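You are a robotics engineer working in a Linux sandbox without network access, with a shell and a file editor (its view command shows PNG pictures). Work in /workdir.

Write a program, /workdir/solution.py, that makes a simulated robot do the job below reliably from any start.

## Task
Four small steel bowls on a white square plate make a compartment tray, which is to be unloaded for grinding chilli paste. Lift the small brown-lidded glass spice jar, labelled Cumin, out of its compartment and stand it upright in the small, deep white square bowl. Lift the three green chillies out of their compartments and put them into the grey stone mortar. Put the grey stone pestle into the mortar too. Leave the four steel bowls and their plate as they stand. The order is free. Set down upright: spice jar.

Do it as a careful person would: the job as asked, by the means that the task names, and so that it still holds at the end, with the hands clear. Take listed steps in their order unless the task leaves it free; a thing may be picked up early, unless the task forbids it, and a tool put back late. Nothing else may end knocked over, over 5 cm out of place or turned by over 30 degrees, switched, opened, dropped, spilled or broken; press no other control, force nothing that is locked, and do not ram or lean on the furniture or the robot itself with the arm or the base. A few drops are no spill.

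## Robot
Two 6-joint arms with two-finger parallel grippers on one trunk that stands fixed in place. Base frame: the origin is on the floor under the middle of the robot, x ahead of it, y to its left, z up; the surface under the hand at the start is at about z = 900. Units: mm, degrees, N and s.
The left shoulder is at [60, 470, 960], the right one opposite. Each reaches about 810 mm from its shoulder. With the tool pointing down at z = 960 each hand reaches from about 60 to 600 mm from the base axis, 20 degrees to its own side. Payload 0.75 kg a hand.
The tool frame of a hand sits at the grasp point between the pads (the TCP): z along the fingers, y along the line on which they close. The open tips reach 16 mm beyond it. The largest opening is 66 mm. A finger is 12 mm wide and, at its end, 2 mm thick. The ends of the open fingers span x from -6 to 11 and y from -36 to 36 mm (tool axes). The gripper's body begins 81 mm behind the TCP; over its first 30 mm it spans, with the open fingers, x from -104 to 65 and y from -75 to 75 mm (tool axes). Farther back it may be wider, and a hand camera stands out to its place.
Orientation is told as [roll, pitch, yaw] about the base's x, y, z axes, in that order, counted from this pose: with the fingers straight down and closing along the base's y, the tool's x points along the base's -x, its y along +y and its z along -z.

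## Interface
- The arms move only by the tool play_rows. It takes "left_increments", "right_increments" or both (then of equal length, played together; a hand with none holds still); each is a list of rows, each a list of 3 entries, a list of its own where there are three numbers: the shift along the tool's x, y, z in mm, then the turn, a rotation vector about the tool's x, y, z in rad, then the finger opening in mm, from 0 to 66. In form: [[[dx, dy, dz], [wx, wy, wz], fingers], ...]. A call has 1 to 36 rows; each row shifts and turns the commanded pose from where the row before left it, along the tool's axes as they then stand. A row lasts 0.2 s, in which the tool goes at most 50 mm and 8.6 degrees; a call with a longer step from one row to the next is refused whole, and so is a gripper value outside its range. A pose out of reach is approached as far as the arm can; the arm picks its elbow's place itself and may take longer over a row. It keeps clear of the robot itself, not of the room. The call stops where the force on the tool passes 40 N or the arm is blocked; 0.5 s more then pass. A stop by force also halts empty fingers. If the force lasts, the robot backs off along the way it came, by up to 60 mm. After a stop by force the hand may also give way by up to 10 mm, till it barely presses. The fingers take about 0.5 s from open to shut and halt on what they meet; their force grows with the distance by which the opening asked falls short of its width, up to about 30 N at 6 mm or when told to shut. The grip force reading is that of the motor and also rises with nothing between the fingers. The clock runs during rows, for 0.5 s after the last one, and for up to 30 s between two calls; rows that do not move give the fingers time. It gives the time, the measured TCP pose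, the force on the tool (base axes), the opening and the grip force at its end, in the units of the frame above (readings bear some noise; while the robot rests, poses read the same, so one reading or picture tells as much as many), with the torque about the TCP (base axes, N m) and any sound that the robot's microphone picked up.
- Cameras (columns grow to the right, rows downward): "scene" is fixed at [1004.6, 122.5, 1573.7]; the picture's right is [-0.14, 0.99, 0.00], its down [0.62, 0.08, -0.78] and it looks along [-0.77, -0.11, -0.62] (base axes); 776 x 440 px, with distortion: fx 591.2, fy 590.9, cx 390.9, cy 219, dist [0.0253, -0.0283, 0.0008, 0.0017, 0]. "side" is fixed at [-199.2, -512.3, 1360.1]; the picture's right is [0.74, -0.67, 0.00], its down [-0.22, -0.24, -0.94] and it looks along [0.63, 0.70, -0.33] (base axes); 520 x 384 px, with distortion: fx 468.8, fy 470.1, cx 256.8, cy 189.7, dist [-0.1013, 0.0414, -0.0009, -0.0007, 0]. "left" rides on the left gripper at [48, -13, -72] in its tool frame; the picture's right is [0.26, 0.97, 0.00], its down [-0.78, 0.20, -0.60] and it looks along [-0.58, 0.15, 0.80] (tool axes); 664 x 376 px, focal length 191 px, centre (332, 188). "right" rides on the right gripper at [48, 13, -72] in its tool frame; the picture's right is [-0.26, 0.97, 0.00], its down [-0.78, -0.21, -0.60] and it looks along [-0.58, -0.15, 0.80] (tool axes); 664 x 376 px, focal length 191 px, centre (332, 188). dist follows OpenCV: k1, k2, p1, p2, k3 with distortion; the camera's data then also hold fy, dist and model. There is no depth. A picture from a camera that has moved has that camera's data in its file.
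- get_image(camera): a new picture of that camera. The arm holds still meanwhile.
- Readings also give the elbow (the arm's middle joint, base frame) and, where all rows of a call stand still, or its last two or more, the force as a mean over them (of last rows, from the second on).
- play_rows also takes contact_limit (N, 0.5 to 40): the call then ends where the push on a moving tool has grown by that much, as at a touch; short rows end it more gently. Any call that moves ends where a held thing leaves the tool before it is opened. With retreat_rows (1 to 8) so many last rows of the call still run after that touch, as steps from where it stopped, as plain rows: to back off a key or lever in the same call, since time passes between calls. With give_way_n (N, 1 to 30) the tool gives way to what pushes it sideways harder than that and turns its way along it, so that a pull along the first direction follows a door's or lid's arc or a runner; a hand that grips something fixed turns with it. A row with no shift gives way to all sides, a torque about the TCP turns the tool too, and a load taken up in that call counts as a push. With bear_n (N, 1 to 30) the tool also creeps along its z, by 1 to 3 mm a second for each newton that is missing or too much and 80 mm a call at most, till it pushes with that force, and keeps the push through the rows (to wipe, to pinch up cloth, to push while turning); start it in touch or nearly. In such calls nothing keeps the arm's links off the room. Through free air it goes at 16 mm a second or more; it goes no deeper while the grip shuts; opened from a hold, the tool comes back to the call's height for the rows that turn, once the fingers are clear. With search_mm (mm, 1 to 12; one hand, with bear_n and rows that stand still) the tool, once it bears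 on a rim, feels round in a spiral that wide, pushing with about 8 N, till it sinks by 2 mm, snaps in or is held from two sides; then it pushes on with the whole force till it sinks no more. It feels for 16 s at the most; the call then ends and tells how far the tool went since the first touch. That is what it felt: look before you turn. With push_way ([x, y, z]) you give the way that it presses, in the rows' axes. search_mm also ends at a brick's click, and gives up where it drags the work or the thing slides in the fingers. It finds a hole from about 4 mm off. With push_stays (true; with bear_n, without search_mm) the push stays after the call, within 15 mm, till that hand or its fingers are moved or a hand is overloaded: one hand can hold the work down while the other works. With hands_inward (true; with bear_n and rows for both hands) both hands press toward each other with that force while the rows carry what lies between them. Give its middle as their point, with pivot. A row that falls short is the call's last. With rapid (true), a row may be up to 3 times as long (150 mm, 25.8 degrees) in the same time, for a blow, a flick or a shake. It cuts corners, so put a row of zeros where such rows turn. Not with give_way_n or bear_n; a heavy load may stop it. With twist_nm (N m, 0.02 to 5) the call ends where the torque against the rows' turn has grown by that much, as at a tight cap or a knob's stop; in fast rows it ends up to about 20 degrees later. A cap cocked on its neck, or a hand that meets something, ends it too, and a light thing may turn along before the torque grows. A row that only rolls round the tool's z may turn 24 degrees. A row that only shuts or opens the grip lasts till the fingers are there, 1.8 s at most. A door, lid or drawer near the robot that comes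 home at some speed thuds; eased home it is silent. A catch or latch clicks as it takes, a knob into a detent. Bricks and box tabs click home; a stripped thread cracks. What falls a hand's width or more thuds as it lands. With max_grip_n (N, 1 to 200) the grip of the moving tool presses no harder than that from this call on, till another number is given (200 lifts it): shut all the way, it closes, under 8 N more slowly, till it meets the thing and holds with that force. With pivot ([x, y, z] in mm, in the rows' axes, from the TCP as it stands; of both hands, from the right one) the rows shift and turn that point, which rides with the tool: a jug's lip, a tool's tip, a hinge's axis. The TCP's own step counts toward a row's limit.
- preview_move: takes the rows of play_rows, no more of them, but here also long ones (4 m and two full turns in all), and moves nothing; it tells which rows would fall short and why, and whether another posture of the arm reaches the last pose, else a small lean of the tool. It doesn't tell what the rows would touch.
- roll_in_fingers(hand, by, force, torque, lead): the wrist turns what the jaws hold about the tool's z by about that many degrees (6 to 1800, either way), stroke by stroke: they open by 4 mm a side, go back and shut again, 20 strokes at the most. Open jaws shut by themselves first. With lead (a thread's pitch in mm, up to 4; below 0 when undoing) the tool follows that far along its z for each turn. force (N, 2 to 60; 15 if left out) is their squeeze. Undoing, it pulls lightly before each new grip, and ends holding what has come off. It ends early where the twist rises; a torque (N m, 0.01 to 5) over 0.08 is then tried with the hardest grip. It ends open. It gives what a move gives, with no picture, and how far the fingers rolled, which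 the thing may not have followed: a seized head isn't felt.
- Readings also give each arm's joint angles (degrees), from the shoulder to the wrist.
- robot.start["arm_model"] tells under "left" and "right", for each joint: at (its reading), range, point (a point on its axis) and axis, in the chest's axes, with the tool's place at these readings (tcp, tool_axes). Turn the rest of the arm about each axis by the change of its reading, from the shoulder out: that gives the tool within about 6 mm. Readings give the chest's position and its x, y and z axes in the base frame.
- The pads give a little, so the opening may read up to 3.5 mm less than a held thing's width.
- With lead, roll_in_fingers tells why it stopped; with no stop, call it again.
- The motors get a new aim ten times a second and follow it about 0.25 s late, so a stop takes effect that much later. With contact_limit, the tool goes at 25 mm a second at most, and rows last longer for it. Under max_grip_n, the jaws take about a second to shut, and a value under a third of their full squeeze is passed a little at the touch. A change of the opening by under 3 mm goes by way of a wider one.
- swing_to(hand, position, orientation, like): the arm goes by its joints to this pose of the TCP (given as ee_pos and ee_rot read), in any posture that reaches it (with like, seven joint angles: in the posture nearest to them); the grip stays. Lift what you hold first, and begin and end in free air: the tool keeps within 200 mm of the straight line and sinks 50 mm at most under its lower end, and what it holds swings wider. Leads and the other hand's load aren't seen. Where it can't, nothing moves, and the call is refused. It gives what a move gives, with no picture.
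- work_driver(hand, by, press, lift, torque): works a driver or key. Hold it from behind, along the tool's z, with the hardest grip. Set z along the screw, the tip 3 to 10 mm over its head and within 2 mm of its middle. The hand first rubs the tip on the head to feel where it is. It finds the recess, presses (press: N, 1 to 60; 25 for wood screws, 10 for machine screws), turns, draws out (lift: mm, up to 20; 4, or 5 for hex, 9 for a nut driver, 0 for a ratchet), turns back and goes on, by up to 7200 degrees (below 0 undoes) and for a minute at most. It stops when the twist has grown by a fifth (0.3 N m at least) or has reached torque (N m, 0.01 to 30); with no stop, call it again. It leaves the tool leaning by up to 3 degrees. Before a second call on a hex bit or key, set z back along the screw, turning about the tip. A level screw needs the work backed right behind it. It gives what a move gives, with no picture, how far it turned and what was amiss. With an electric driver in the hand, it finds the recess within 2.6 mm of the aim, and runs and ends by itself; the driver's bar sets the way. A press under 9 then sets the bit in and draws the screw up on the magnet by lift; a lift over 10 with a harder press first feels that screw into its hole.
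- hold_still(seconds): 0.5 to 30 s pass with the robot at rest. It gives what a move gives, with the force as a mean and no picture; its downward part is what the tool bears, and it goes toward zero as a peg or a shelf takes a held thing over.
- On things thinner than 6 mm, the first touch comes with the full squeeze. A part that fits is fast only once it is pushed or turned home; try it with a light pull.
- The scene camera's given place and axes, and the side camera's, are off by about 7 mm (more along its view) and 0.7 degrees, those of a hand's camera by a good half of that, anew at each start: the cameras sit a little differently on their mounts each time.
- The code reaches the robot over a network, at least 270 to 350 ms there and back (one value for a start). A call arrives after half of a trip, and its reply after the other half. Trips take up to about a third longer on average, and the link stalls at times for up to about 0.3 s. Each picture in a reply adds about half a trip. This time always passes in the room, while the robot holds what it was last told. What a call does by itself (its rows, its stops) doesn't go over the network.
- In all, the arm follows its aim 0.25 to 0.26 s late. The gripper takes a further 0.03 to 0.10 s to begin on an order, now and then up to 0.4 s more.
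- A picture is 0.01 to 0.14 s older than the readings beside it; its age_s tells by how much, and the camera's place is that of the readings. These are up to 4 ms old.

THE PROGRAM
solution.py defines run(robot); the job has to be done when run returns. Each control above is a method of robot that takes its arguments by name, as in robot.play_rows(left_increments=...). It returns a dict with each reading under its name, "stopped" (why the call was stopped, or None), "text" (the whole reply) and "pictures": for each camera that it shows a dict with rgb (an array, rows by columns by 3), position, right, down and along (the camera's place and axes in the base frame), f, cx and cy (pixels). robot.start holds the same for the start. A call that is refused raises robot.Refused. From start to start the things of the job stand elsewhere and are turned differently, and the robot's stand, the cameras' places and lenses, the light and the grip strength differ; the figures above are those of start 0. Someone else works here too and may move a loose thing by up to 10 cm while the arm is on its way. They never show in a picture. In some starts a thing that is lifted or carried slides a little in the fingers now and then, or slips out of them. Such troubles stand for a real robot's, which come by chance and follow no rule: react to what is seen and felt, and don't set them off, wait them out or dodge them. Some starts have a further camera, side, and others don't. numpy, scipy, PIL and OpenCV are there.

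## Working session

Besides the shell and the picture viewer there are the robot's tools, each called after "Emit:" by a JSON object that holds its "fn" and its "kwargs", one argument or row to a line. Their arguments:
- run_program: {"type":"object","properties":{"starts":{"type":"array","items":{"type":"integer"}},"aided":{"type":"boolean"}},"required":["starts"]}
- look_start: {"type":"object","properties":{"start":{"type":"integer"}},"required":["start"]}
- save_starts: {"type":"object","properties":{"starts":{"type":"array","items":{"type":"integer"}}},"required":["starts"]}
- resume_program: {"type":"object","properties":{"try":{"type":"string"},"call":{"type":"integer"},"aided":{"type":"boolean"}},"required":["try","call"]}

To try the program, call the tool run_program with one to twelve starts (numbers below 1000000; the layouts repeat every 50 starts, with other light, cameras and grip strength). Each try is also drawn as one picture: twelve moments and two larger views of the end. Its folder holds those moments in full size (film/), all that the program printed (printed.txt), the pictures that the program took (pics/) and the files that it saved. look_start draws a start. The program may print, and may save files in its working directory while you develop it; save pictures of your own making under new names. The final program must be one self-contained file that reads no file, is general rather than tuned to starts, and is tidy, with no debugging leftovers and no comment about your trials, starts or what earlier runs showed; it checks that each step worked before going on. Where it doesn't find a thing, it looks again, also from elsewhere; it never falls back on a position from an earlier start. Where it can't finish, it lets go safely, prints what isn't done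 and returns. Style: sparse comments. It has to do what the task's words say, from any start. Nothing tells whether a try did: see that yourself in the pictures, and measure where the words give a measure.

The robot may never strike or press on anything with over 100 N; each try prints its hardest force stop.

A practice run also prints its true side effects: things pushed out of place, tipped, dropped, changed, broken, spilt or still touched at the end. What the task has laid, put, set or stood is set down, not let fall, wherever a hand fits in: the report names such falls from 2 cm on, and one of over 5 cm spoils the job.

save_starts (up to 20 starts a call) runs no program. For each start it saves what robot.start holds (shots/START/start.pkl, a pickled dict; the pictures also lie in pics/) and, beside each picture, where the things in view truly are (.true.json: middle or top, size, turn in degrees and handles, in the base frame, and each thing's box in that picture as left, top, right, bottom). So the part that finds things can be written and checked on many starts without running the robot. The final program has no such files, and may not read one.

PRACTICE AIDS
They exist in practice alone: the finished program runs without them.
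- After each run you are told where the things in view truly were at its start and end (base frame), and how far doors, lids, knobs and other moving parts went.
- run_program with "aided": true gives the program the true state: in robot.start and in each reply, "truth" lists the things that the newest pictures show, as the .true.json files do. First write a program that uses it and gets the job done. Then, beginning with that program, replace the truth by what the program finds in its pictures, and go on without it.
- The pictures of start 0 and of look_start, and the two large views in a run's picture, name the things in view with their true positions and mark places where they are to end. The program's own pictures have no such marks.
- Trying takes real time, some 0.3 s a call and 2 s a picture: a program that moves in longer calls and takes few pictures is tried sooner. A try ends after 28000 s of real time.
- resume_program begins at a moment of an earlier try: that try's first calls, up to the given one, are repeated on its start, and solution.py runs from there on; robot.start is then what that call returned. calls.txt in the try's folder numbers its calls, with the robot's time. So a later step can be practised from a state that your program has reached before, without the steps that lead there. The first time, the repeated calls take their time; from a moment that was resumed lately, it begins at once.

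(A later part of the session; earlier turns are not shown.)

Emit:
{"fn": "run_program", "kwargs": {
  "starts": [0],
  "aided": true
}}

```text
start 0: the program ran to its end; ended at 51 s after 35 calls; force stops 0; side effects: none; picture: runs/002_start0/film.png
truly, at the start (base frame, mm): spice jar middle [403.0, -73.0, 957.0], turned -90.0 degrees; square bowl middle [326.0, 71.0, 929.0], turned 1.0 degrees; chilli middle [403.0, -167.0, 949.0], turned -90.0 degrees; mortar middle [521.0, 117.0, 945.0], turned -89.0 degrees; chilli middle [497.0, -73.0, 949.0], turned -90.0 degrees; chilli middle [497.0, -167.0, 949.0], turned -90.0 degrees; pestle middle [371.0, 267.0, 919.0], turned 107.0 degrees; lid middle [403.0, -73.0, 1001.0], turned -90.0 degrees; small steel bowl middle [403.0, -167.0, 921.0], turned -90.0 degrees; small steel bowl middle [403.0, -73.0, 921.0], turned -90.0 degrees; square plate middle [450.0, -120.0, 908.0], turned -90.0 degrees; small steel bowl middle [497.0, -167.0, 921.0], turned -90.0 degrees; small steel bowl middle [497.0, -73.0, 921.0], turned -90.0 degrees; chilli paste bowl middle [585.0, 297.0, 918.0], turned -90.0 degrees
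truly, at the end (base frame, mm): spice jar middle [403.0, -73.0, 957.0], turned -90.0 degrees; square bowl middle [326.0, 71.0, 929.0], turned 1.0 degrees; chilli middle [403.0, -167.0, 949.0], turned -90.0 degrees; mortar middle [521.0, 117.0, 945.0], turned -89.0 degrees; chilli middle [497.0, -73.0, 949.0], turned -90.0 degrees; chilli middle [497.0, -167.0, 949.0], turned -90.0 degrees; pestle middle [371.0, 267.0, 919.0], turned 107.0 degrees; chilli paste bowl middle [585.0, 297.0, 918.0], turned -90.0 degrees; small steel bowl middle [403.0, -167.0, 921.0], turned -90.0 degrees; lid middle [403.0, -73.0, 1001.0], turned -90.0 degrees; square plate middle [646.0, 356.0, 908.0], turned -85.0 degrees; small steel bowl middle [497.0, -167.0, 921.0], turned -90.0 degrees; square plate middle [450.0, -120.0, 908.0], turned -90.0 degrees; small steel bowl middle [403.0, -73.0, 921.0], turned -90.0 degrees; small steel bowl middle [497.0, -73.0, 921.0], turned -90.0 degrees; peeled garlic clove middle [560.0, -429.0, 908.0]
pictures'] None None
0.7 7.9 None (400, -170, 1040) [ 2.9  1.3 -8.8] [-0.7  1.1 -0.1] [41.2, 20.6, 0.0, 67.3, 0.2, 93.5, 41.3] [17.3, 15.7, 6.3] 66.3 0.0 []
   img 0.6 ['stopped', 'text', 'taken', 'truth', 'pictures'] None None
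0.6 9.8 None (400, -170, 1040) [ 2.5  1.  -9.4] [-0.7  1.1 -0.1] [41.2, 20.5, 0.0, 67.7, 0.2, 93.2, 41.2] [17.5, 14.9, 6.2] 30.0 0.0 []
   img 0.6 ['stopped', 'text', 'taken', 'truth', 'pictures'] None None
0.6 11.5 None (400, -170, 1040) [ 2.3  0.9 -9.5] [-0.7  1.1 -0.1] [41.2, 20.4, 0.0, 67.8, 0.2, 93.1, 41.2] [17.0, 14.9, 6.3] 0.2 23.5 []
   img 0.9 ['stopped', 'text', 'taken', 'truth', 'pictures'] None None
1.1 14.3 None (470, -140, 1050) [-2.  -1.7 -6.3] [-0.7  1.1 -0.1] [38.6, 20.4, 0.0, 67.3, 0.6, 73.7, -1.4] [-10.4, -7.2, -6.7] 66.3 0.1 []
   img 0.6 ['stopped', 'text', 'taken', 'truth', 'pictures'] None None
0.9 16.5 None (370, -110, 1060) [ 3.5  0.2 -7.1] [-0.9  1.1 -0.2] [49.3, -0.4, 0.0, 100.3, -1.0, 41.5, 2.0] [10.9, 11.3, 4.2] 66.3 0.1 []
   img 0.6 ['stopped', 'text', 'taken', 'truth', 'pictures'] None None
1.4 19.2 None (480, 60, 1080) [-0.1 -5.7 -1. ] [-0.7  0.3 -0.3] [51.2, 28.0, 0.0, 68.0, 1.1, 19.8, -1.5] [-12.2, -16.1, -4.2] 66.3 0.1 []
   img 0.6 ['stopped', 'text', 'taken', 'truth', 'pictures'] None None
1.1 22.0 None (300, 20, 1060) [  4.5   2.  -13.6] [-1.1  0.3  0. ] [64.1, 15.7, 0.0, 78.2, -1.7, 52.3, 2.6] [7.6, 14.0, 0.2] 66.3 0.0 []
   img 0.9 ['stopped', 'text', 'taken', 'truth', 'pictures'] None None
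1.6 25.8 None (300, -300, 1150) [ 2.1  1.7 -8.9] [0.  0.9 0.4] [35.0, -9.5, 0.0, 85.0, 0.5, 105.3, -0.3] [-0.5, 0.3, -8.1] 66.3 0.1 []
   img 0.6 ['stopped', 'text', 'taken', 'truth', 'pictures'] None None
taken
1.4 29.0 None (490, 140, 1080) [-1.6  1.   6.5] [-0.5  0.   0.3] [37.5, 20.0, 0.0, 61.3, 0.1, 73.5, 0.9] [5.2, -4.7, 8.3] 66.4 0.1 []
0.7 30.8 None (510, 125, 1030) [-0.8  1.4  6.9] [-0.5 -0.   0.2] [37.4, 24.9, 0.0, 63.1, 0.1, 66.7, 0.7] [1.3, -0.9, 5.6] 66.4 0.0 []
2.9 37.2 None (510, 125, 1030) [-0.7  1.2  2.2] [-0.3  0.3  0.4] [37.4, 25.1, 0.0, 63.5, 0.1, 66.3, -169.1] [-1.8, 1.0, 1.7] 66.4 0.1 []
3.1 43.6 None (371, 267, 1050) [ 3.3 -2.7 -5.5] [-0.   0.7 -0.6] [33.0, 3.6, 0.0, 88.6, 0.4, 88.4, -0.7] [13.9, -9.8, 4.0] 66.4 0.1 []
1.2 46.2 None (371, 267, 980) [-0.3  0.3  4.9] [-0.7 -0.1  0.2] [32.8, 3.6, 0.0, 100.1, 0.5, 75.9, -40.2] [3.2, -1.5, 7.3] 66.4 0.0 []
1.8 50.2 None (371, 267, 980) [-0.5  0.2  2.8] [-0.6 -0.1 -0.2] [32.9, 3.7, 0.0, 100.4, 0.5, 75.6, 49.5] [-2.2, 1.8, 1.7] 66.4 0.0 []
```

```bash
cd /workdir; ls runs runs/002_start0 runs/002_start0/*/; cat runs/002_start0/printed.txt | head -60; cat runs/002_start0/calls.txt | cut -c1-200 | head -20
```

```text
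runs:
002_start0

runs/002_start0:
calls.txt
film
film.png
log.pkl
pics
printed.txt
solution.py

runs/002_start0/film/:
00_0s.png
01_6s.png
02_12s.png
03_12s.png
04_17s.png
05_22s.png
06_29s.png
07_37s.png
08_44s.png
09_44s.png
10_50s.png
11_51s.png

runs/002_start0/pics/:
000_left.json
000_left.png
000_right.json
000_right.png
000_scene.json
000_scene.png
000_side.json
000_side.png
008_right.json
008_right.png
010_right.json
010_right.png
012_right.json
012_right.png
015_right.json
015_right.png
017_right.json
017_right.png
019_right.json
019_right.png
022_right.json
022_right.png
025_right.json
025_right.png
027_right.json
027_right.png
030_left.json
030_left.png
032_left.json
032_left.png
035_left.json
035_left.png
038_left.json
038_left.png
040_left.json
040_left.png
043_left.json
043_left.png
/workdir/runs/002_start0 ['Refused', 'start']
dict_keys(['stopped', 'text', 'clock', 'left_ee_pos', 'left_ee_rot', 'left_force', 'left_moment', 'left_grip_width', 'left_grasp_force', 'left_joint angles', 'left_elbow', 'right_ee_pos', 'right_ee_rot', 'right_force', 'right_moment', 'right_grip_width', 'right_grasp_force', 'right_joint angles', 'right_elbow', 'chest position', 'chest axes', 'truth', 'pictures', 'arm_model'])
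[{'name': 'spice jar', 'centre': [403.0, -73.0, 957.0], 'size': [43.0, 43.0, 100.0], 'yaw': -90.0, 'tilt': 0, 'foot_top_z': [907.0, 1007.0]}, {'name': 'square bowl', 'centre': [326.0, 71.0, 929.0], 'size': [135.0, 124.0, 57.0], 'yaw': 1.0, 'tilt': 0, 'foot_top_z': [900.0, 957.0]}, {'name': 'chilli', 'centre': [403.0, -167.0, 949.0], 'size': [123.0, 18.0, 20.0], 'yaw': -90.0, 'tilt': 0, 'foot_top_z': [939.0, 959.0]}, {'name': 'mortar', 'centre': [521.0, 117.0, 945.0], 'size': [130.0, 127.0, 90.0], 'yaw': -89.0, 'tilt': 0, 'foot_top_z': [900.0, 990.0]}, {'name': 'chilli', 'centre': [497.0, -73.0
0.48517775535583496 0.9 [261.0, -126.6, 1176.5] [-0.6, 0.4, 0.1] []
0.5079553127288818 2.0 [261.0, -126.6, 1176.5] [-0.6, 0.4, 0.1] []
0.4503810405731201 3.1 [261.0, -126.6, 1176.4] [-0.6, 0.4, 0.1] []
clock: 3.1
left_ee_pos: [269.4, 109.3, 1176.5]
left_ee_rot: [0.6, 0.3, 0.0]
left_force: [-2.8, 4.5, -6.5]
left_mean force: [-3.35, 5.7, -6.26]
left_moment: [-0.27, -0.09, -0.05]
left_grip_width: 66.4
left_grasp_force: 0.0
left_joint angles: [59.9, 21.3, 0.0, 36.9, -0.1, 122.5, 59.8]
left_elbow: [144.0, 327.4, 1216.0]
right_ee_pos: [261.0, -126.6, 1176.4]
right_ee_rot: [-0.6, 0.4, 0.1]
right_force: [0.8, 1.2, 1.3]
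right_mean force: [0.52, 1.32, 1.65]
right_moment: [-0.09, -0.04, -0.09]
right_grip_width: 66.3
right_grasp_force: 0.1
right_joint angles: [59.6, 15.2, 0.0, 46.4, 0.1, 119.0, 59.5]
right_elbow: [125.7, -353.0, 1234.0]
right joints allow a turn about the tool's z of: [110.0, -230.0]
chest position: [-0.1, -0.1, 960.2]
chest axes: [[1.0, 0.0, 0.0], [0.0, 1.0, 0.0], [0.0, 0.0, 1.0]]
dict_keys(['stopped', 'text', 'clock', 'left_ee_pos', 'left_ee_rot', 'left_force', 'left_mean force', 'left_moment', 'left_grip_width', 'left_grasp_force', 'left_joint angles', 'left_elbow', 'right_ee_pos', 'right_ee_rot', 'right_force', 'right_mean force', 'right_moment', 'right_grip_width', 'right_grasp_force', 'right_joint angles', 'right_elbow', "right joints allow a turn about the tool's z of", 'chest position', 'chest axes', 'truth', 'pictures'])
{'stopped': None, 'text': 'right hand would fall short: row 1 (row 1: joint 5 at its end (1 is at the shoulder); short by 640.0 mm and 0.0 degrees; no clear posture reaches the last pose from here)', 'right hand would fall short': 'row 1 (row 1: joint 5 at its end (1 is at the shoulder); short by 640.0 mm and 0.0 degrees; no clear posture reaches the last pose from here)', 'truth': [{'name': 'spice jar', 'centre': [403.0, -73.0, 957.0], 'size': [43.0, 43.0, 100.0], 'yaw': -90.0, 'tilt': 0, 'foot_top_z': [907.0, 1007.0]}, {'name': 'square bowl', 'centre': [326.0, 71.0, 929.0], 'size': [135.0, 124.0, 57.0], 'yaw': 1.0, 'tilt': 0, 'foot_top_z': [900.0, 957.0]}, {'name': 'chilli', 'centre': [403.0, -167.0, 949.0], 'size': [123.0, 18.0, 20.0], 'yaw': -90.0, 'tilt': 0, 'foot_top_z': [939.0, 959.0]}, {'name': 'mortar', 'centre': [521.0, 117.0, 945.0], 'size': [130.0, 127.0, 90.0], 'yaw': -89.0, 'tilt': 0, 'foot_top_z': [900.0, 990.0]}, {'name': 'chilli',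 'centre': [497.0, -73.0, 949.0], 'size': [124.0, 19.0, 22.0], 'yaw': -90.0, 'tilt': 1, 'foot_top_z': [938.0, 961.0]}, {'name': 'chilli', 'centre': [497.0, -167.0, 949.0], 'size': [123.0, 18.0, 18.0], 'yaw': -90.0, 'tilt': 1, 'foot_top_z': [939.0, 958.0]}, {'name': 'pestle', 'centre': [371.0, 267.0, 919.0], 'size': [151.0, 39.0, 39.0], 'yaw': 107.0, 'tilt': 0, 'foot_top_z': [900.0, 939.0], 'handles': [[380.0, 238.0, 916.0]]}, {'name': 'lid', 'centre': [403.0, -73.0, 1001.0], 'size': [39.0, 39.0, 18.0], 'yaw': -90.0, 'tilt': 0, 'foot_top_z': [992.0, 1010.0]}, {'name': 'small steel bowl', 'centre': [403.0, -167.0, 921.0], 'size': [80.0, 76.0, 37.0], 'yaw': -90.0, 'tilt': 0, 'foot_top_z': [903.0, 940.0]}, {'name': 'small steel bowl', 'centre': [403.0, -73.0, 921.0], 'size': [80.0, 76.0, 37.0], 'yaw': -90.0, 'tilt': 0, 'foot_top_z': [903.0, 940.0]}, {'name': 'square plate', 'centre': [450.0, -120.0, 908.0], 'size': [227.0, 239.0, 17.0], 'yaw': -90.0, 'tilt': 0, 'foot_top_z': [900.0, 917.0]}, {'name': 'small steel bowl', 'centre': [497.0, -167.0, 921.0], 'size': [80.0, 76.0, 37.0], 'yaw': -90.0, 'tilt': 0, 'foot_top_z': [903.0, 940.0]}, {'name': 'small steel bowl', 'centre': [497.0, -73.0, 921.0], 'size': [80.0, 76.0, 37.0], 'yaw': -90.0, 'tilt': 0, 'foot_top_z': [903.0, 940.0]}, {'name': 'chilli paste bowl', 'centre': [585.0, 297.0, 918.0], 'size': [66.0, 63.0, 31.0], 'yaw': -90.0, 'tilt': 0, 'foot_top_z': [903.0, 934.0]}], 'pictures': {}}
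{'stopped': None, 'text': 'every row is in reach', 'every row is in reach': '', 'truth': [{'name': 'spice jar', 'centre': [403.0, -73.0, 957.0], 'size': [43.0, 43.0, 100.0], 'yaw': -90.0, 'tilt': 0, 'foot_top_z': [907.0, 1007.0]}, {'name': 'square bowl', 'centre': [326.0, 71.0, 929.0], 'size': [135.0, 124.0, 57.0], 'yaw': 1.0, 'tilt': 0, 'foot_top_z': [900.0, 957.0]}, {'name': 'chilli', 'centre': [403.0, -167.0, 949.0], 'size': [123.0, 18.0, 20.0], 'yaw': -90.0, 'tilt': 0, 'foot_top_z': [939.0, 959.0]}, {'name': 'mortar', 'centre': [521.0, 117.0, 945.0], 'size': [130.0, 127.0, 90.0], 'yaw': -89.0, 'tilt': 0, 'foot_top_z': [900.0, 990.0]}, {'name': 'chilli', 'centre': [497.0, -73.0, 949.0], 'size': [124.0, 19.0, 22.0], 'yaw': -90.0, 'tilt': 1, 'foot_top_z': [938.0, 961.0]}, {'name': 'chilli', 'centre': [497.0, -167.0, 949.0], 'size': [123.0, 18.0, 18.0], 'yaw': -90.0, 'tilt': 1, 'foot_top_z': [939.0, 958.0]}, {'name': 'pestle', 'centre': [371.0, 267.0, 919.0], 'size': [151.0, 39.0, 39.0], 'yaw': 107.0, 'tilt': 0, 'foot_top_z': [900.0, 939.0], 'handles': [[380.0, 238.0, 916.0]]}, {'name': 'lid', 'centre': [403.0, -73.0, 1001.0], 'size': [39.0, 39.0, 18.0], 'yaw': -90.0, 'tilt': 0, 'foot_top_z': [992.0, 1010.0]}, {'name': 'small steel bowl', 'centre': [403.0, -167.0, 921.0], 'size': [80.0, 76.0, 37.0], 'yaw': -90.0, 'tilt': 0, 'foot_top_z': [903.0, 940.0]}, {'name': 'small steel bowl', 'centre': [403.0, -73.0, 921.0], 'size': [80.0, 76.0, 37.0], 'yaw': -90.0, 'tilt': 0, 'foot_top_z': [903.0, 940.0]}, {'name': 'square plate', 'centre': [450.0, -120.0, 908.0], 'size': [227.0, 239.0, 17.0], 'yaw': -90.0, 'tilt': 0, 'foot_top_z': [900.0, 917.0]}, {'name': 'small steel bowl', 'centre': [497.0, -167.0, 921.0], 'size': [80.0, 76.0, 37.0], 'yaw': -90.0, 'tilt': 0, 'foot_top_z': [903.0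, 940.0]}, {'name': 'small steel bowl', 'centre': [497.0, -73.0, 921.0], 'size': [80.0, 76.0, 37.0], 'yaw': -90.0, 'tilt': 0, 'foot_top_z': [903.0, 940.0]}, {'name': 'chilli paste bowl', 'centre': [585.0, 297.0, 918.0], 'size': [66.0, 63.0, 31.0], 'yaw': -90.0, 'tilt': 0, 'foot_top_z': [903.0, 934.0]}], 'pictures': {}}
1.4 6.1 None (400, -170, 1100) [-1.6 -2.2  2.7] [ 0.1  0.1 -0. ] [41.3, 20.9, 0.0, 52.9, 0.1, 106.2, 41.3] [-9.3, -7.8, -5.0] 66.3 0.0 []
   img 1.1 ['stopped', 'text', 'taken', 'truth', 'pictures'] None None
0.7 7.9 None (400, -170, 1040) [ 2.9  1.3 -8.8] [-0.7  1.1 -0.1] [41.2, 20.6, 0.0, 67.3, 0.2, 93.5, 41.3] [17.3, 15.7, 6.3] 66.3 0.0 []
   img 0.6 ['stopped', 'text', 'taken', 'truth', 'pictures'] None None
0.6 9.8 None (400, -170, 1040) [ 2.5  1.  -9.4] [-0.7  1.1 -0.1] [41.2, 20.5, 0.0, 67.7, 0.2, 93.2, 41.2] [17.5, 14.9, 6.2] 30.0 0.0 []
   img 0.6 ['stopped', 'text', 'taken', 'truth', 'pictures'] None None
0.6 11.5 None (400, -170, 1040) [ 2.3  0.9 -9.5] [-0.7  1.1 -0.1] [41.2, 20.4, 0.0, 67.8, 0.2, 93.1, 41.2] [17.0, 14.9, 6.3] 0.2 23.5 []
   img 0.9 ['stopped', 'text', 'taken', 'truth', 'pictures'] None None
1.1 14.3 None (470, -140, 1050) [-2.  -1.7 -6.3] [-0.7  1.1 -0.1] [38.6, 20.4, 0.0, 67.3, 0.6, 73.7, -1.4] [-10.4, -7.2, -6.7] 66.3 0.1 []
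   img 0.6 ['stopped', 'text', 'taken', 'truth', 'pictures'] None None
0.9 16.5 None (370, -110, 1060) [ 3.5  0.2 -7.1] [-0.9  1.1 -0.2] [49.3, -0.4, 0.0, 100.3, -1.0, 41.5, 2.0] [10.9, 11.3, 4.2] 66.3 0.1 []
   img 0.6 ['stopped', 'text', 'taken', 'truth', 'pictures'] None None
1.4 19.2 None (480, 60, 1080) [-0.1 -5.7 -1. ] [-0.7  0.3 -0.3] [51.2, 28.0, 0.0, 68.0, 1.1, 19.8, -1.5] [-12.2, -16.1, -4.2] 66.3 0.1 []
   img 0.6 ['stopped', 'text', 'taken', 'truth', 'pictures'] None None
1.1 22.0 None (300, 20, 1060) [  4.5   2.  -13.6] [-1.1  0.3  0. ] [64.1, 15.7, 0.0, 78.2, -1.7, 52.3, 2.6] [7.6, 14.0, 0.2] 66.3 0.0 []
   img 0.9 ['stopped', 'text', 'taken', 'truth', 'pictures'] None None
1.6 25.8 None (300, -300, 1150) [ 2.1  1.7 -8.9] [0.  0.9 0.4] [35.0, -9.5, 0.0, 85.0, 0.5, 105.3, -0.3] [-0.5, 0.3, -8.1] 66.3 0.1 []
   img 0.6 ['stopped', 'text', 'taken', 'truth', 'pictures'] None None
taken
1.4 29.0 None (490, 140, 1080) [-1.6  1.   6.5] [-0.5  0.   0.3] [37.5, 20.0, 0.0, 61.3, 0.1, 73.5, 0.9] [5.2, -4.7, 8.3] 66.4 0.1 []
0.7 30.8 None (510, 125, 1030) [-0.8  1.4  6.9] [-0.5 -0.   0.2] [37.4, 24.9, 0.0, 63.1, 0.1, 66.7, 0.7] [1.3, -0.9, 5.6] 66.4 0.0 []
2.9 37.2 None (510, 125, 1030) [-0.7  1.2  2.2] [-0.3  0.3  0.4] [37.4, 25.1, 0.0, 63.5, 0.1, 66.3, -169.1] [-1.8, 1.0, 1.7] 66.4 0.1 []
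3.1 43.6 None (371, 267, 1050) [ 3.3 -2.7 -5.5] [-0.   0.7 -0.6] [33.0, 3.6, 0.0, 88.6, 0.4, 88.4, -0.7] [13.9, -9.8, 4.0] 66.4 0.1 []
1.2 46.2 None (371, 267, 980) [-0.3  0.3  4.9] [-0.7 -0.1  0.2] [32.8, 3.6, 0.0, 100.1, 0.5, 75.9, -40.2] [3.2, -1.5, 7.3] 66.4 0.0 []
1.8 50.2 None (371, 267, 980) [-0.5  0.2  2.8] [-0.6 -0.1 -0.2] [32.9, 3.7, 0.0, 100.4, 0.5, 75.6, 49.5] [-2.2, 1.8, 1.7] 66.4 0.0 []
1 0.9 s play_rows
2 2.0 s play_rows
3 3.1 s play_rows
4 3.5 s preview_move
5 3.9 s preview_move
6 6.1 s play_rows
7 6.5 s get_image
8 7.9 s play_rows
9 8.3 s get_image
10 9.8 s play_rows
11 10.1 s get_image
12 11.5 s play_rows
13 11.8 s get_image
14 14.3 s play_rows
15 14.6 s get_image
16 16.5 s play_rows
17 16.8 s get_image
18 19.2 s play_rows
19 19.6 s get_image
20 22.0 s play_rows
```

View /workdir/runs/002_start0/film.png

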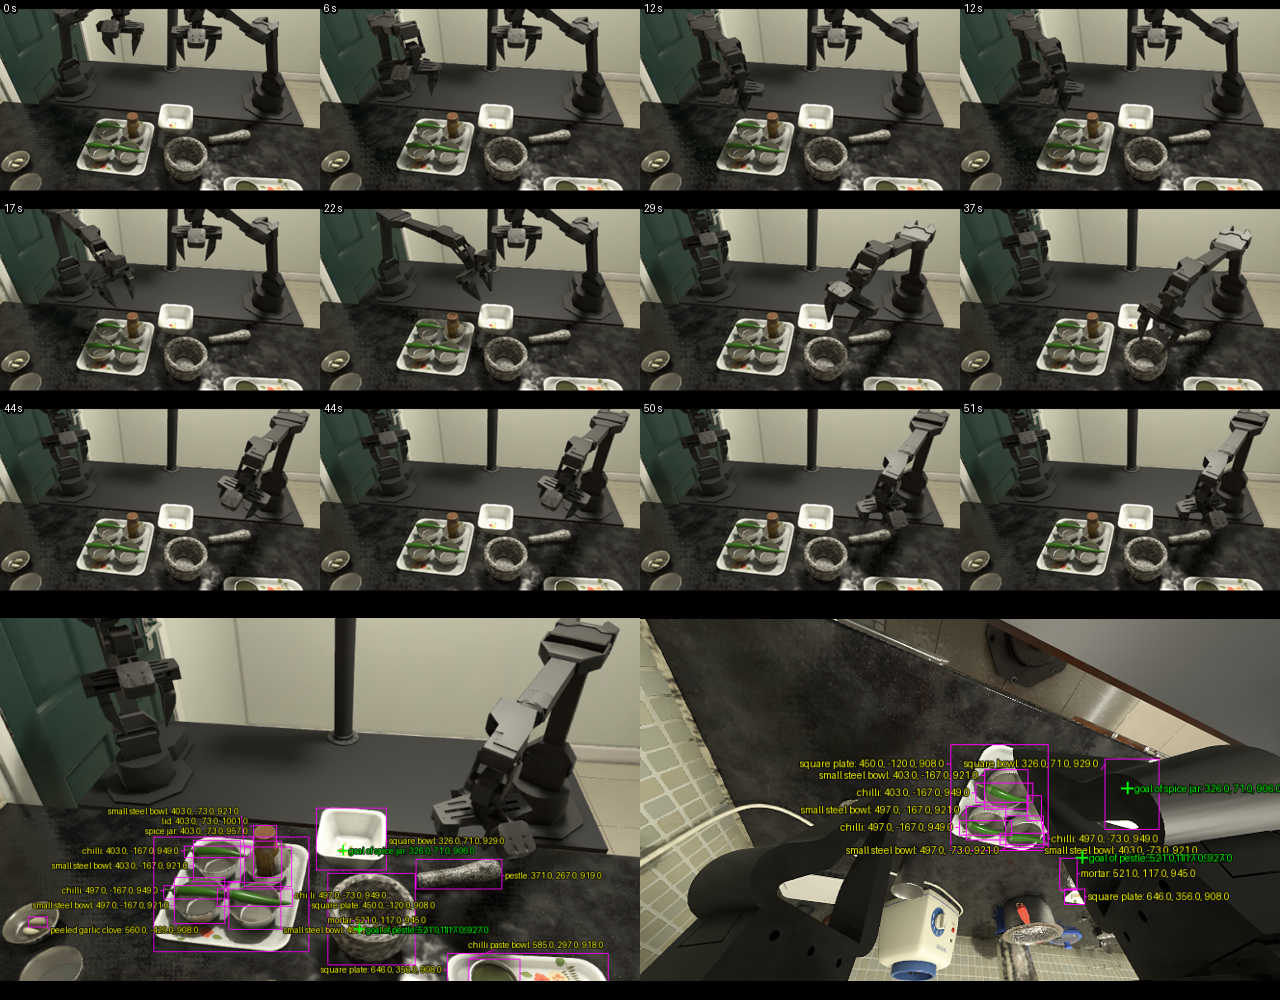

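```bash
cd /workdir; cat > dev/grid.py <<'E'
import sys,cv2,numpy as np,os
out=sys.argv[1]; cols=int(sys.argv[2]); sc=float(sys.argv[3])
ims=[]
for f in sys.argv[4:]:
    im=cv2.imread(f)
    im=cv2.resize(im,(int(664*sc),int(376*sc)),interpolation=cv2.INTER_CUBIC if sc>1 else cv2.INTER_AREA)
    cv2.putText(im,os.path.basename(f)[:-4],(5,18),0,0.55,(0,255,255),1)
    ims.append(im)
while len(ims)%cols: ims.append(ims[0]*0)
cv2.imwrite(out,np.vstack([np.hstack(ims[i:i+cols]) for i in range(0,len(ims),cols)]))
E
P=runs/002_start0/pics; python3 dev/grid.py dev/g1.png 2 1.2 $P/008_right.png $P/010_right.png $P/012_right.png $P/015_right.png $P/017_right.png $P/019_right.png $P/022_right.png $P/025_right.png; python3 dev/grid.py dev/g2.png 2 1.2 $P/03*_left.png $P/04*_left.png
```

```text
(no output)
```

View /workdir/dev/g1.png

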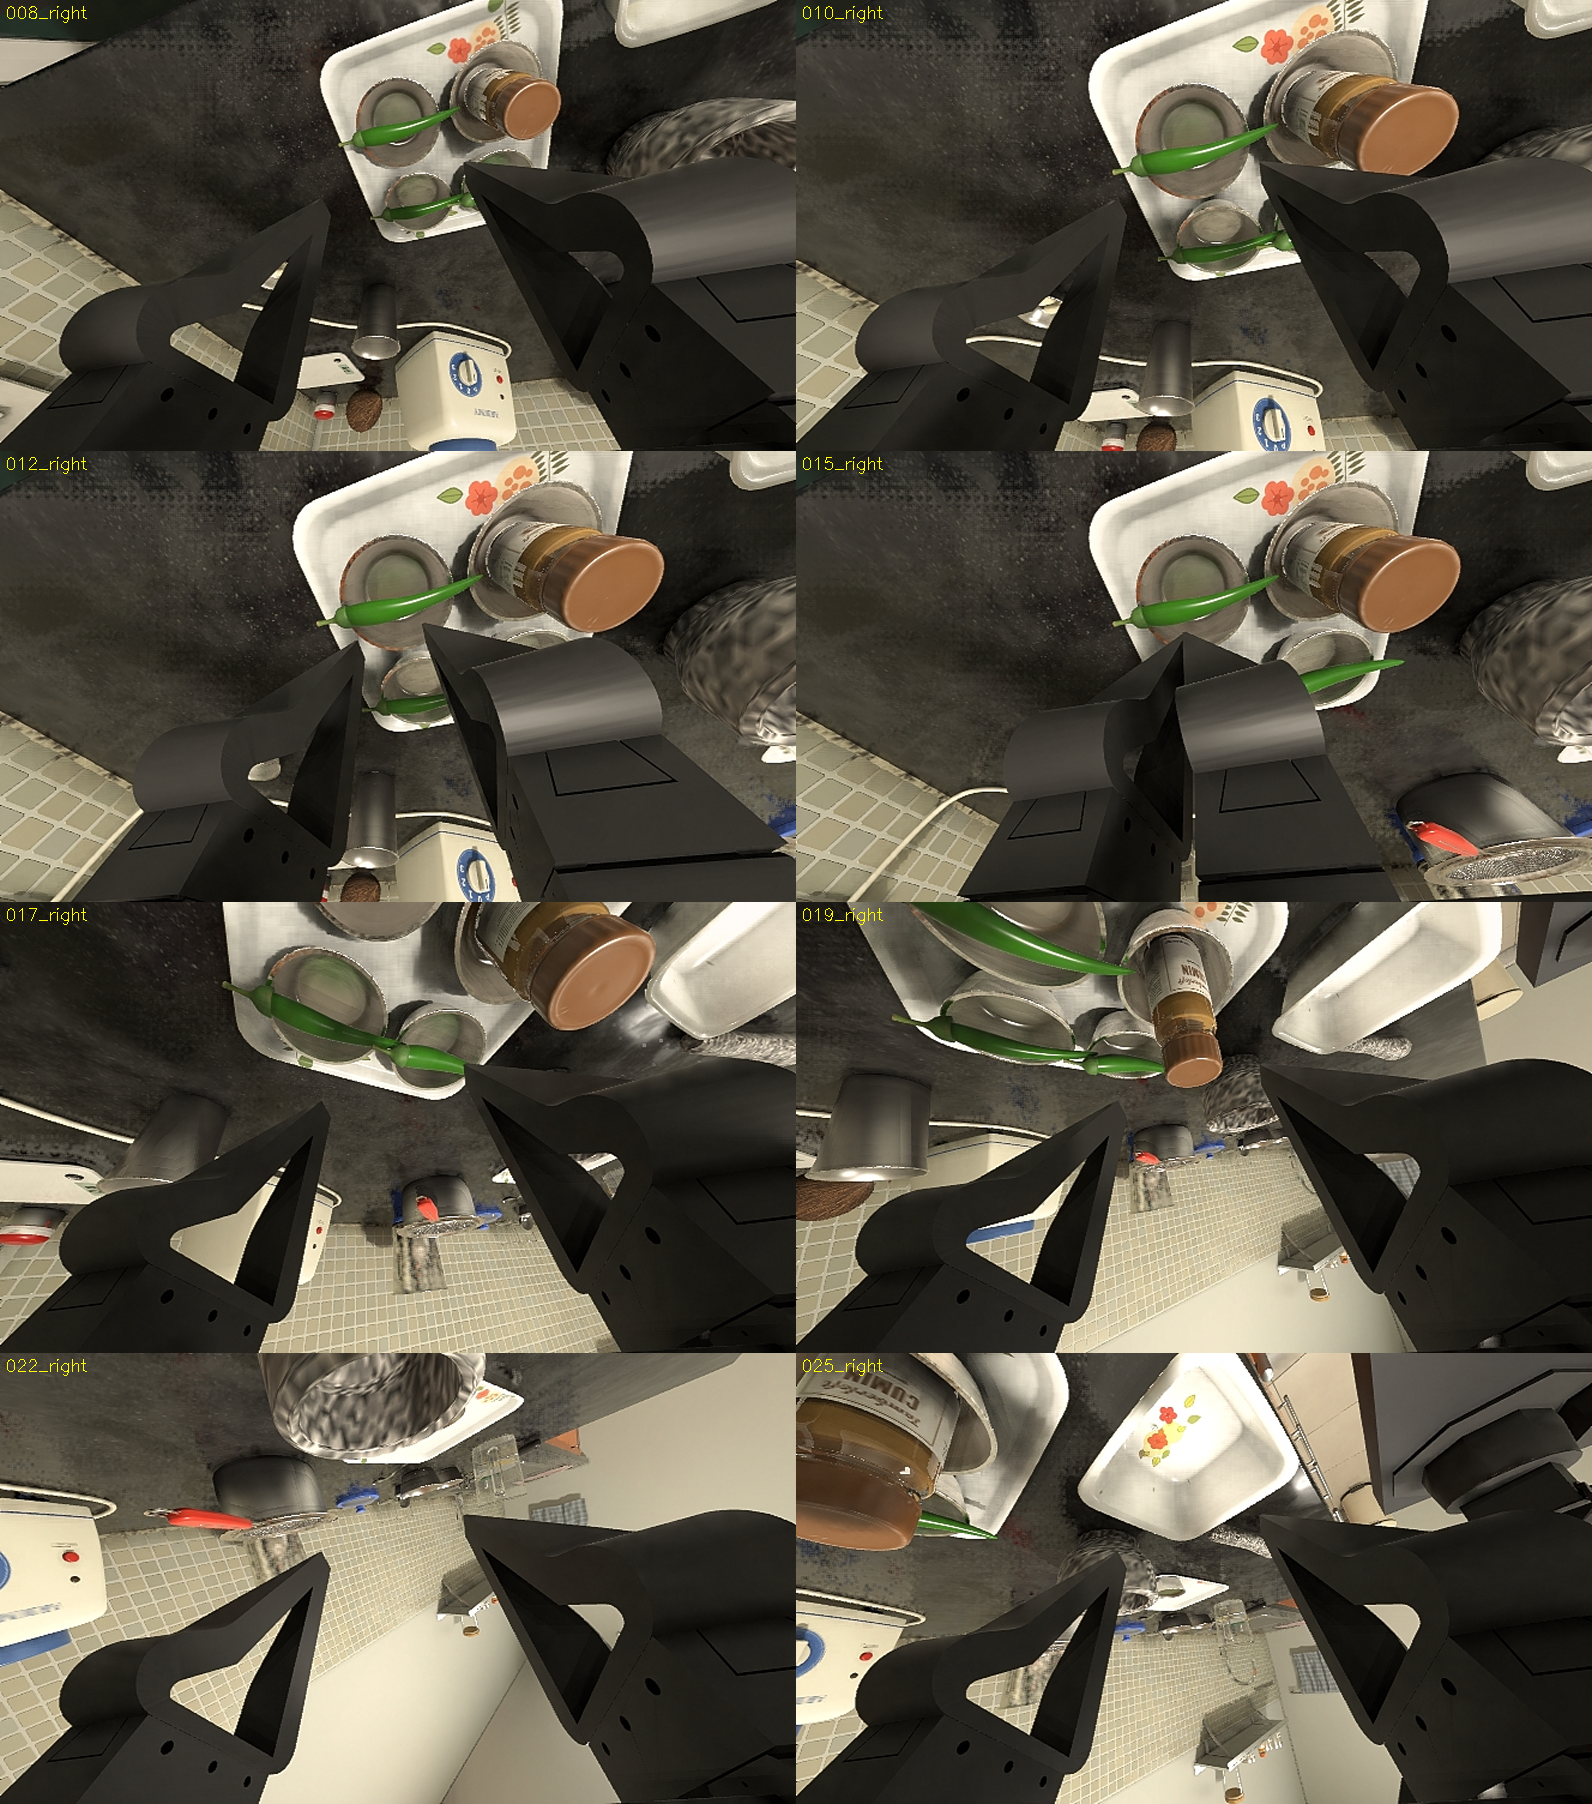

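View /workdir/dev/g2.png

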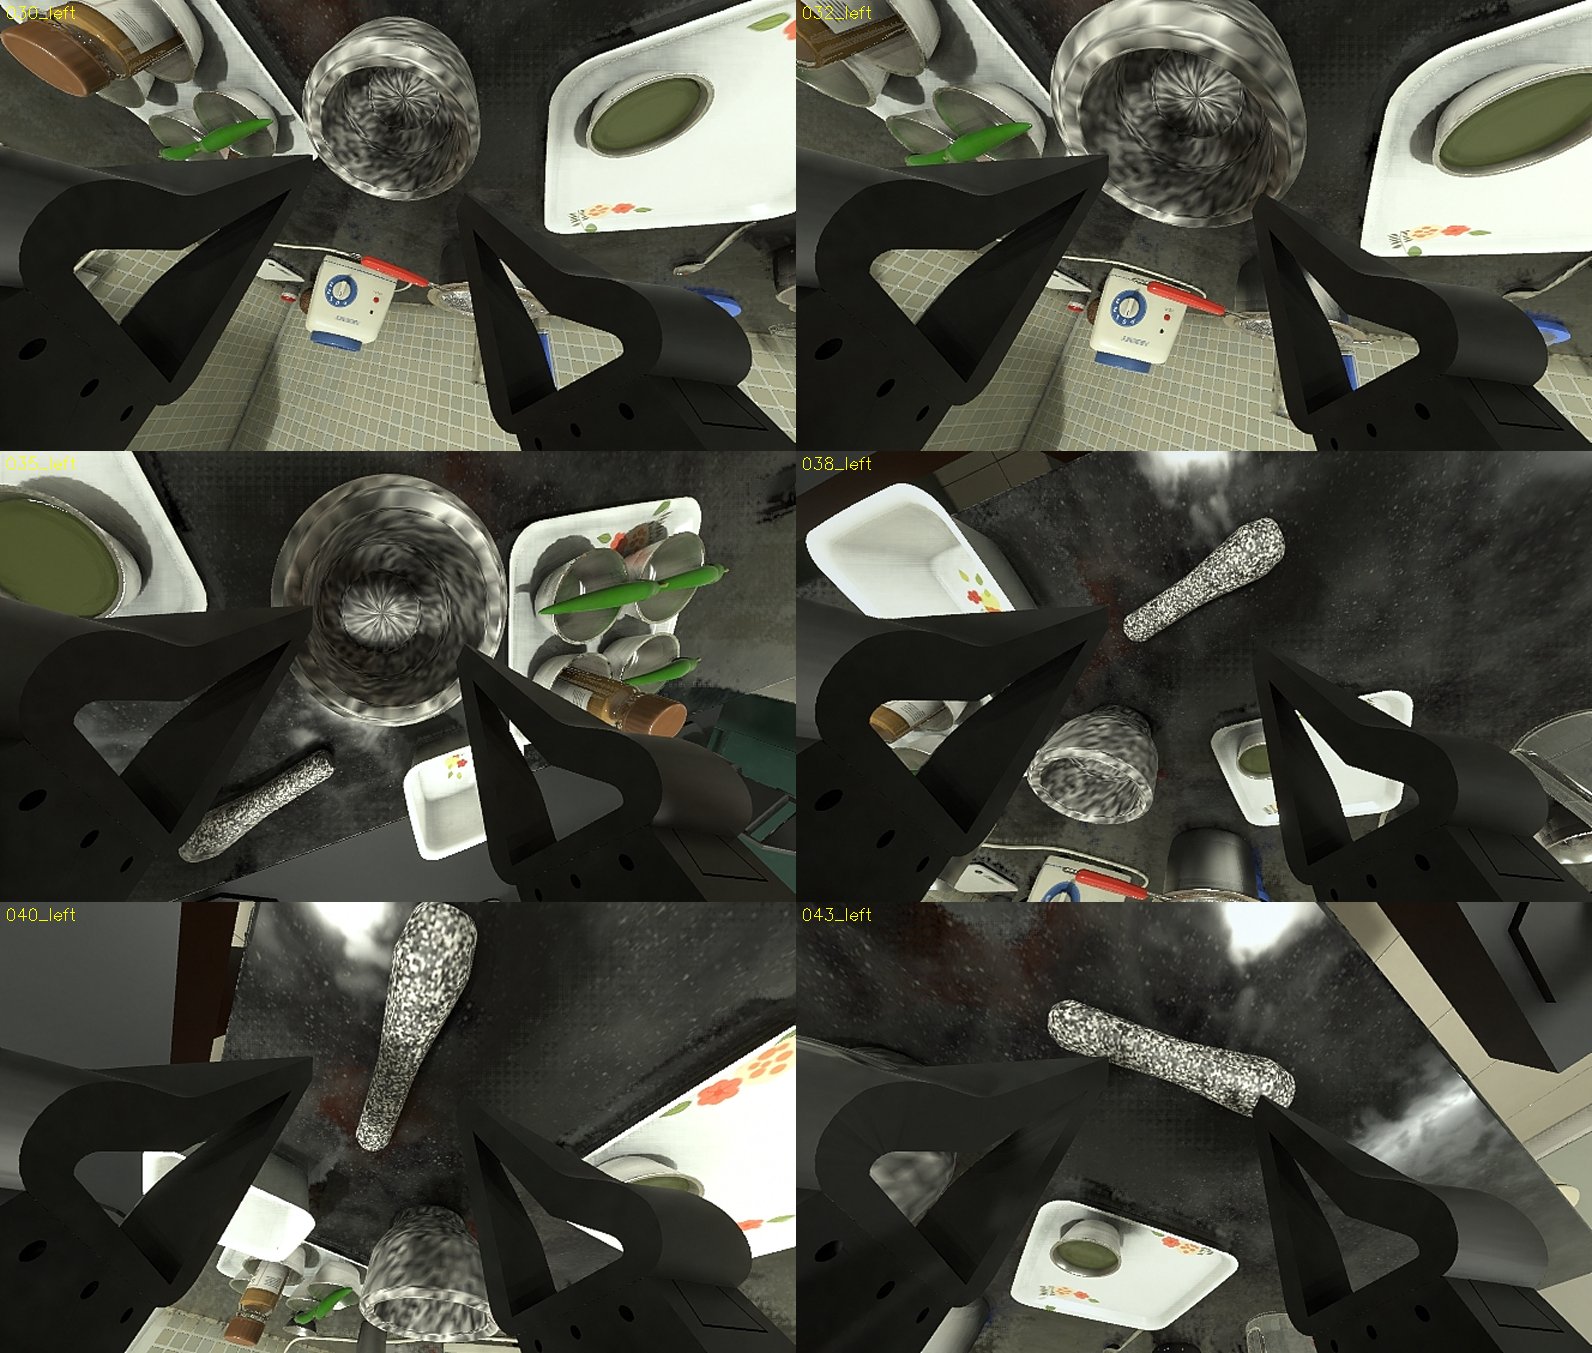

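```bash
cd /workdir; cat > dev/ov.py <<'E'
import pickle,cv2,numpy as np,sys
def proj(c,P):
    M=np.array([c['right'],c['down'],c['along']]); q=(P-c['position'])@M.T
    ok=q[:,2]>5
    return (q[:,:2]/q[:,2:]*c['f']+[c['cx'],c['cy']])[ok]
def circ(x,y,z,r):
    a=np.linspace(0,2*np.pi,80); return np.c_[x+r*np.cos(a),y+r*np.sin(a),z+0*a]
def rect(t,z):
    a=np.radians(t['yaw']); u=np.array([np.cos(a),np.sin(a),0])*t['size'][0]/2; v=np.array([-np.sin(a),np.cos(a),0])*t['size'][1]/2
    c=np.array(t['centre'][:2]+[z]); s=np.linspace(-1,1,30)[:,None]
    return np.vstack([c+u+s*v,c-u+s*v,c+v+s*u,c-v+s*u])
def shapes(T):
    out=[]
    for t in T:
        n=t['name']
        if n in('mortar','lid','small steel bowl','chilli paste bowl'): out.append(circ(*t['centre'][:2],t['foot_top_z'][1],(t['size'][0]+t['size'][1])/4))
        if n in('square bowl','square plate'): out.append(rect(t,t['foot_top_z'][1]))
        if n in('pestle','chilli'): out.append(rect(t,t['centre'][2]))
    return np.vstack(out)
if __name__=='__main__':
    log=pickle.load(open('runs/002_start0/log.pkl','rb'))
    T=[t for r in log for t in r['truth']]
    print(log[0]['truth'][0], list(log[0]['pictures']['right']))
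    P=shapes(T); ims=[]
    for i in [0,1,4,7,9,11,12,13]:
        c=list(log[i]['pictures'].values())[0]
        im=cv2.resize(c['rgb'][:,:,::-1],None,fx=1.2,fy=1.2)
        for u in proj(c,P)*1.2:
            if abs(u).max()<2000: cv2.circle(im,(int(u[0]),int(u[1])),1,(255,0,255),-1)
        ims.append(im)
    cv2.imwrite('dev/g1.png',np.vstack([np.hstack(ims[i:i+2]) for i in range(0,len(ims),2)]))
E
python3 dev/ov.py
```

```text
{'name': 'spice jar', 'centre': [403.0, -73.0, 957.0], 'size': [43.0, 43.0, 100.0], 'yaw': -90.0, 'tilt': 0, 'foot_top_z': [907.0, 1007.0]} ['position', 'right', 'down', 'along', 'f', 'cx', 'cy', 'age_s', 'rgb']
```

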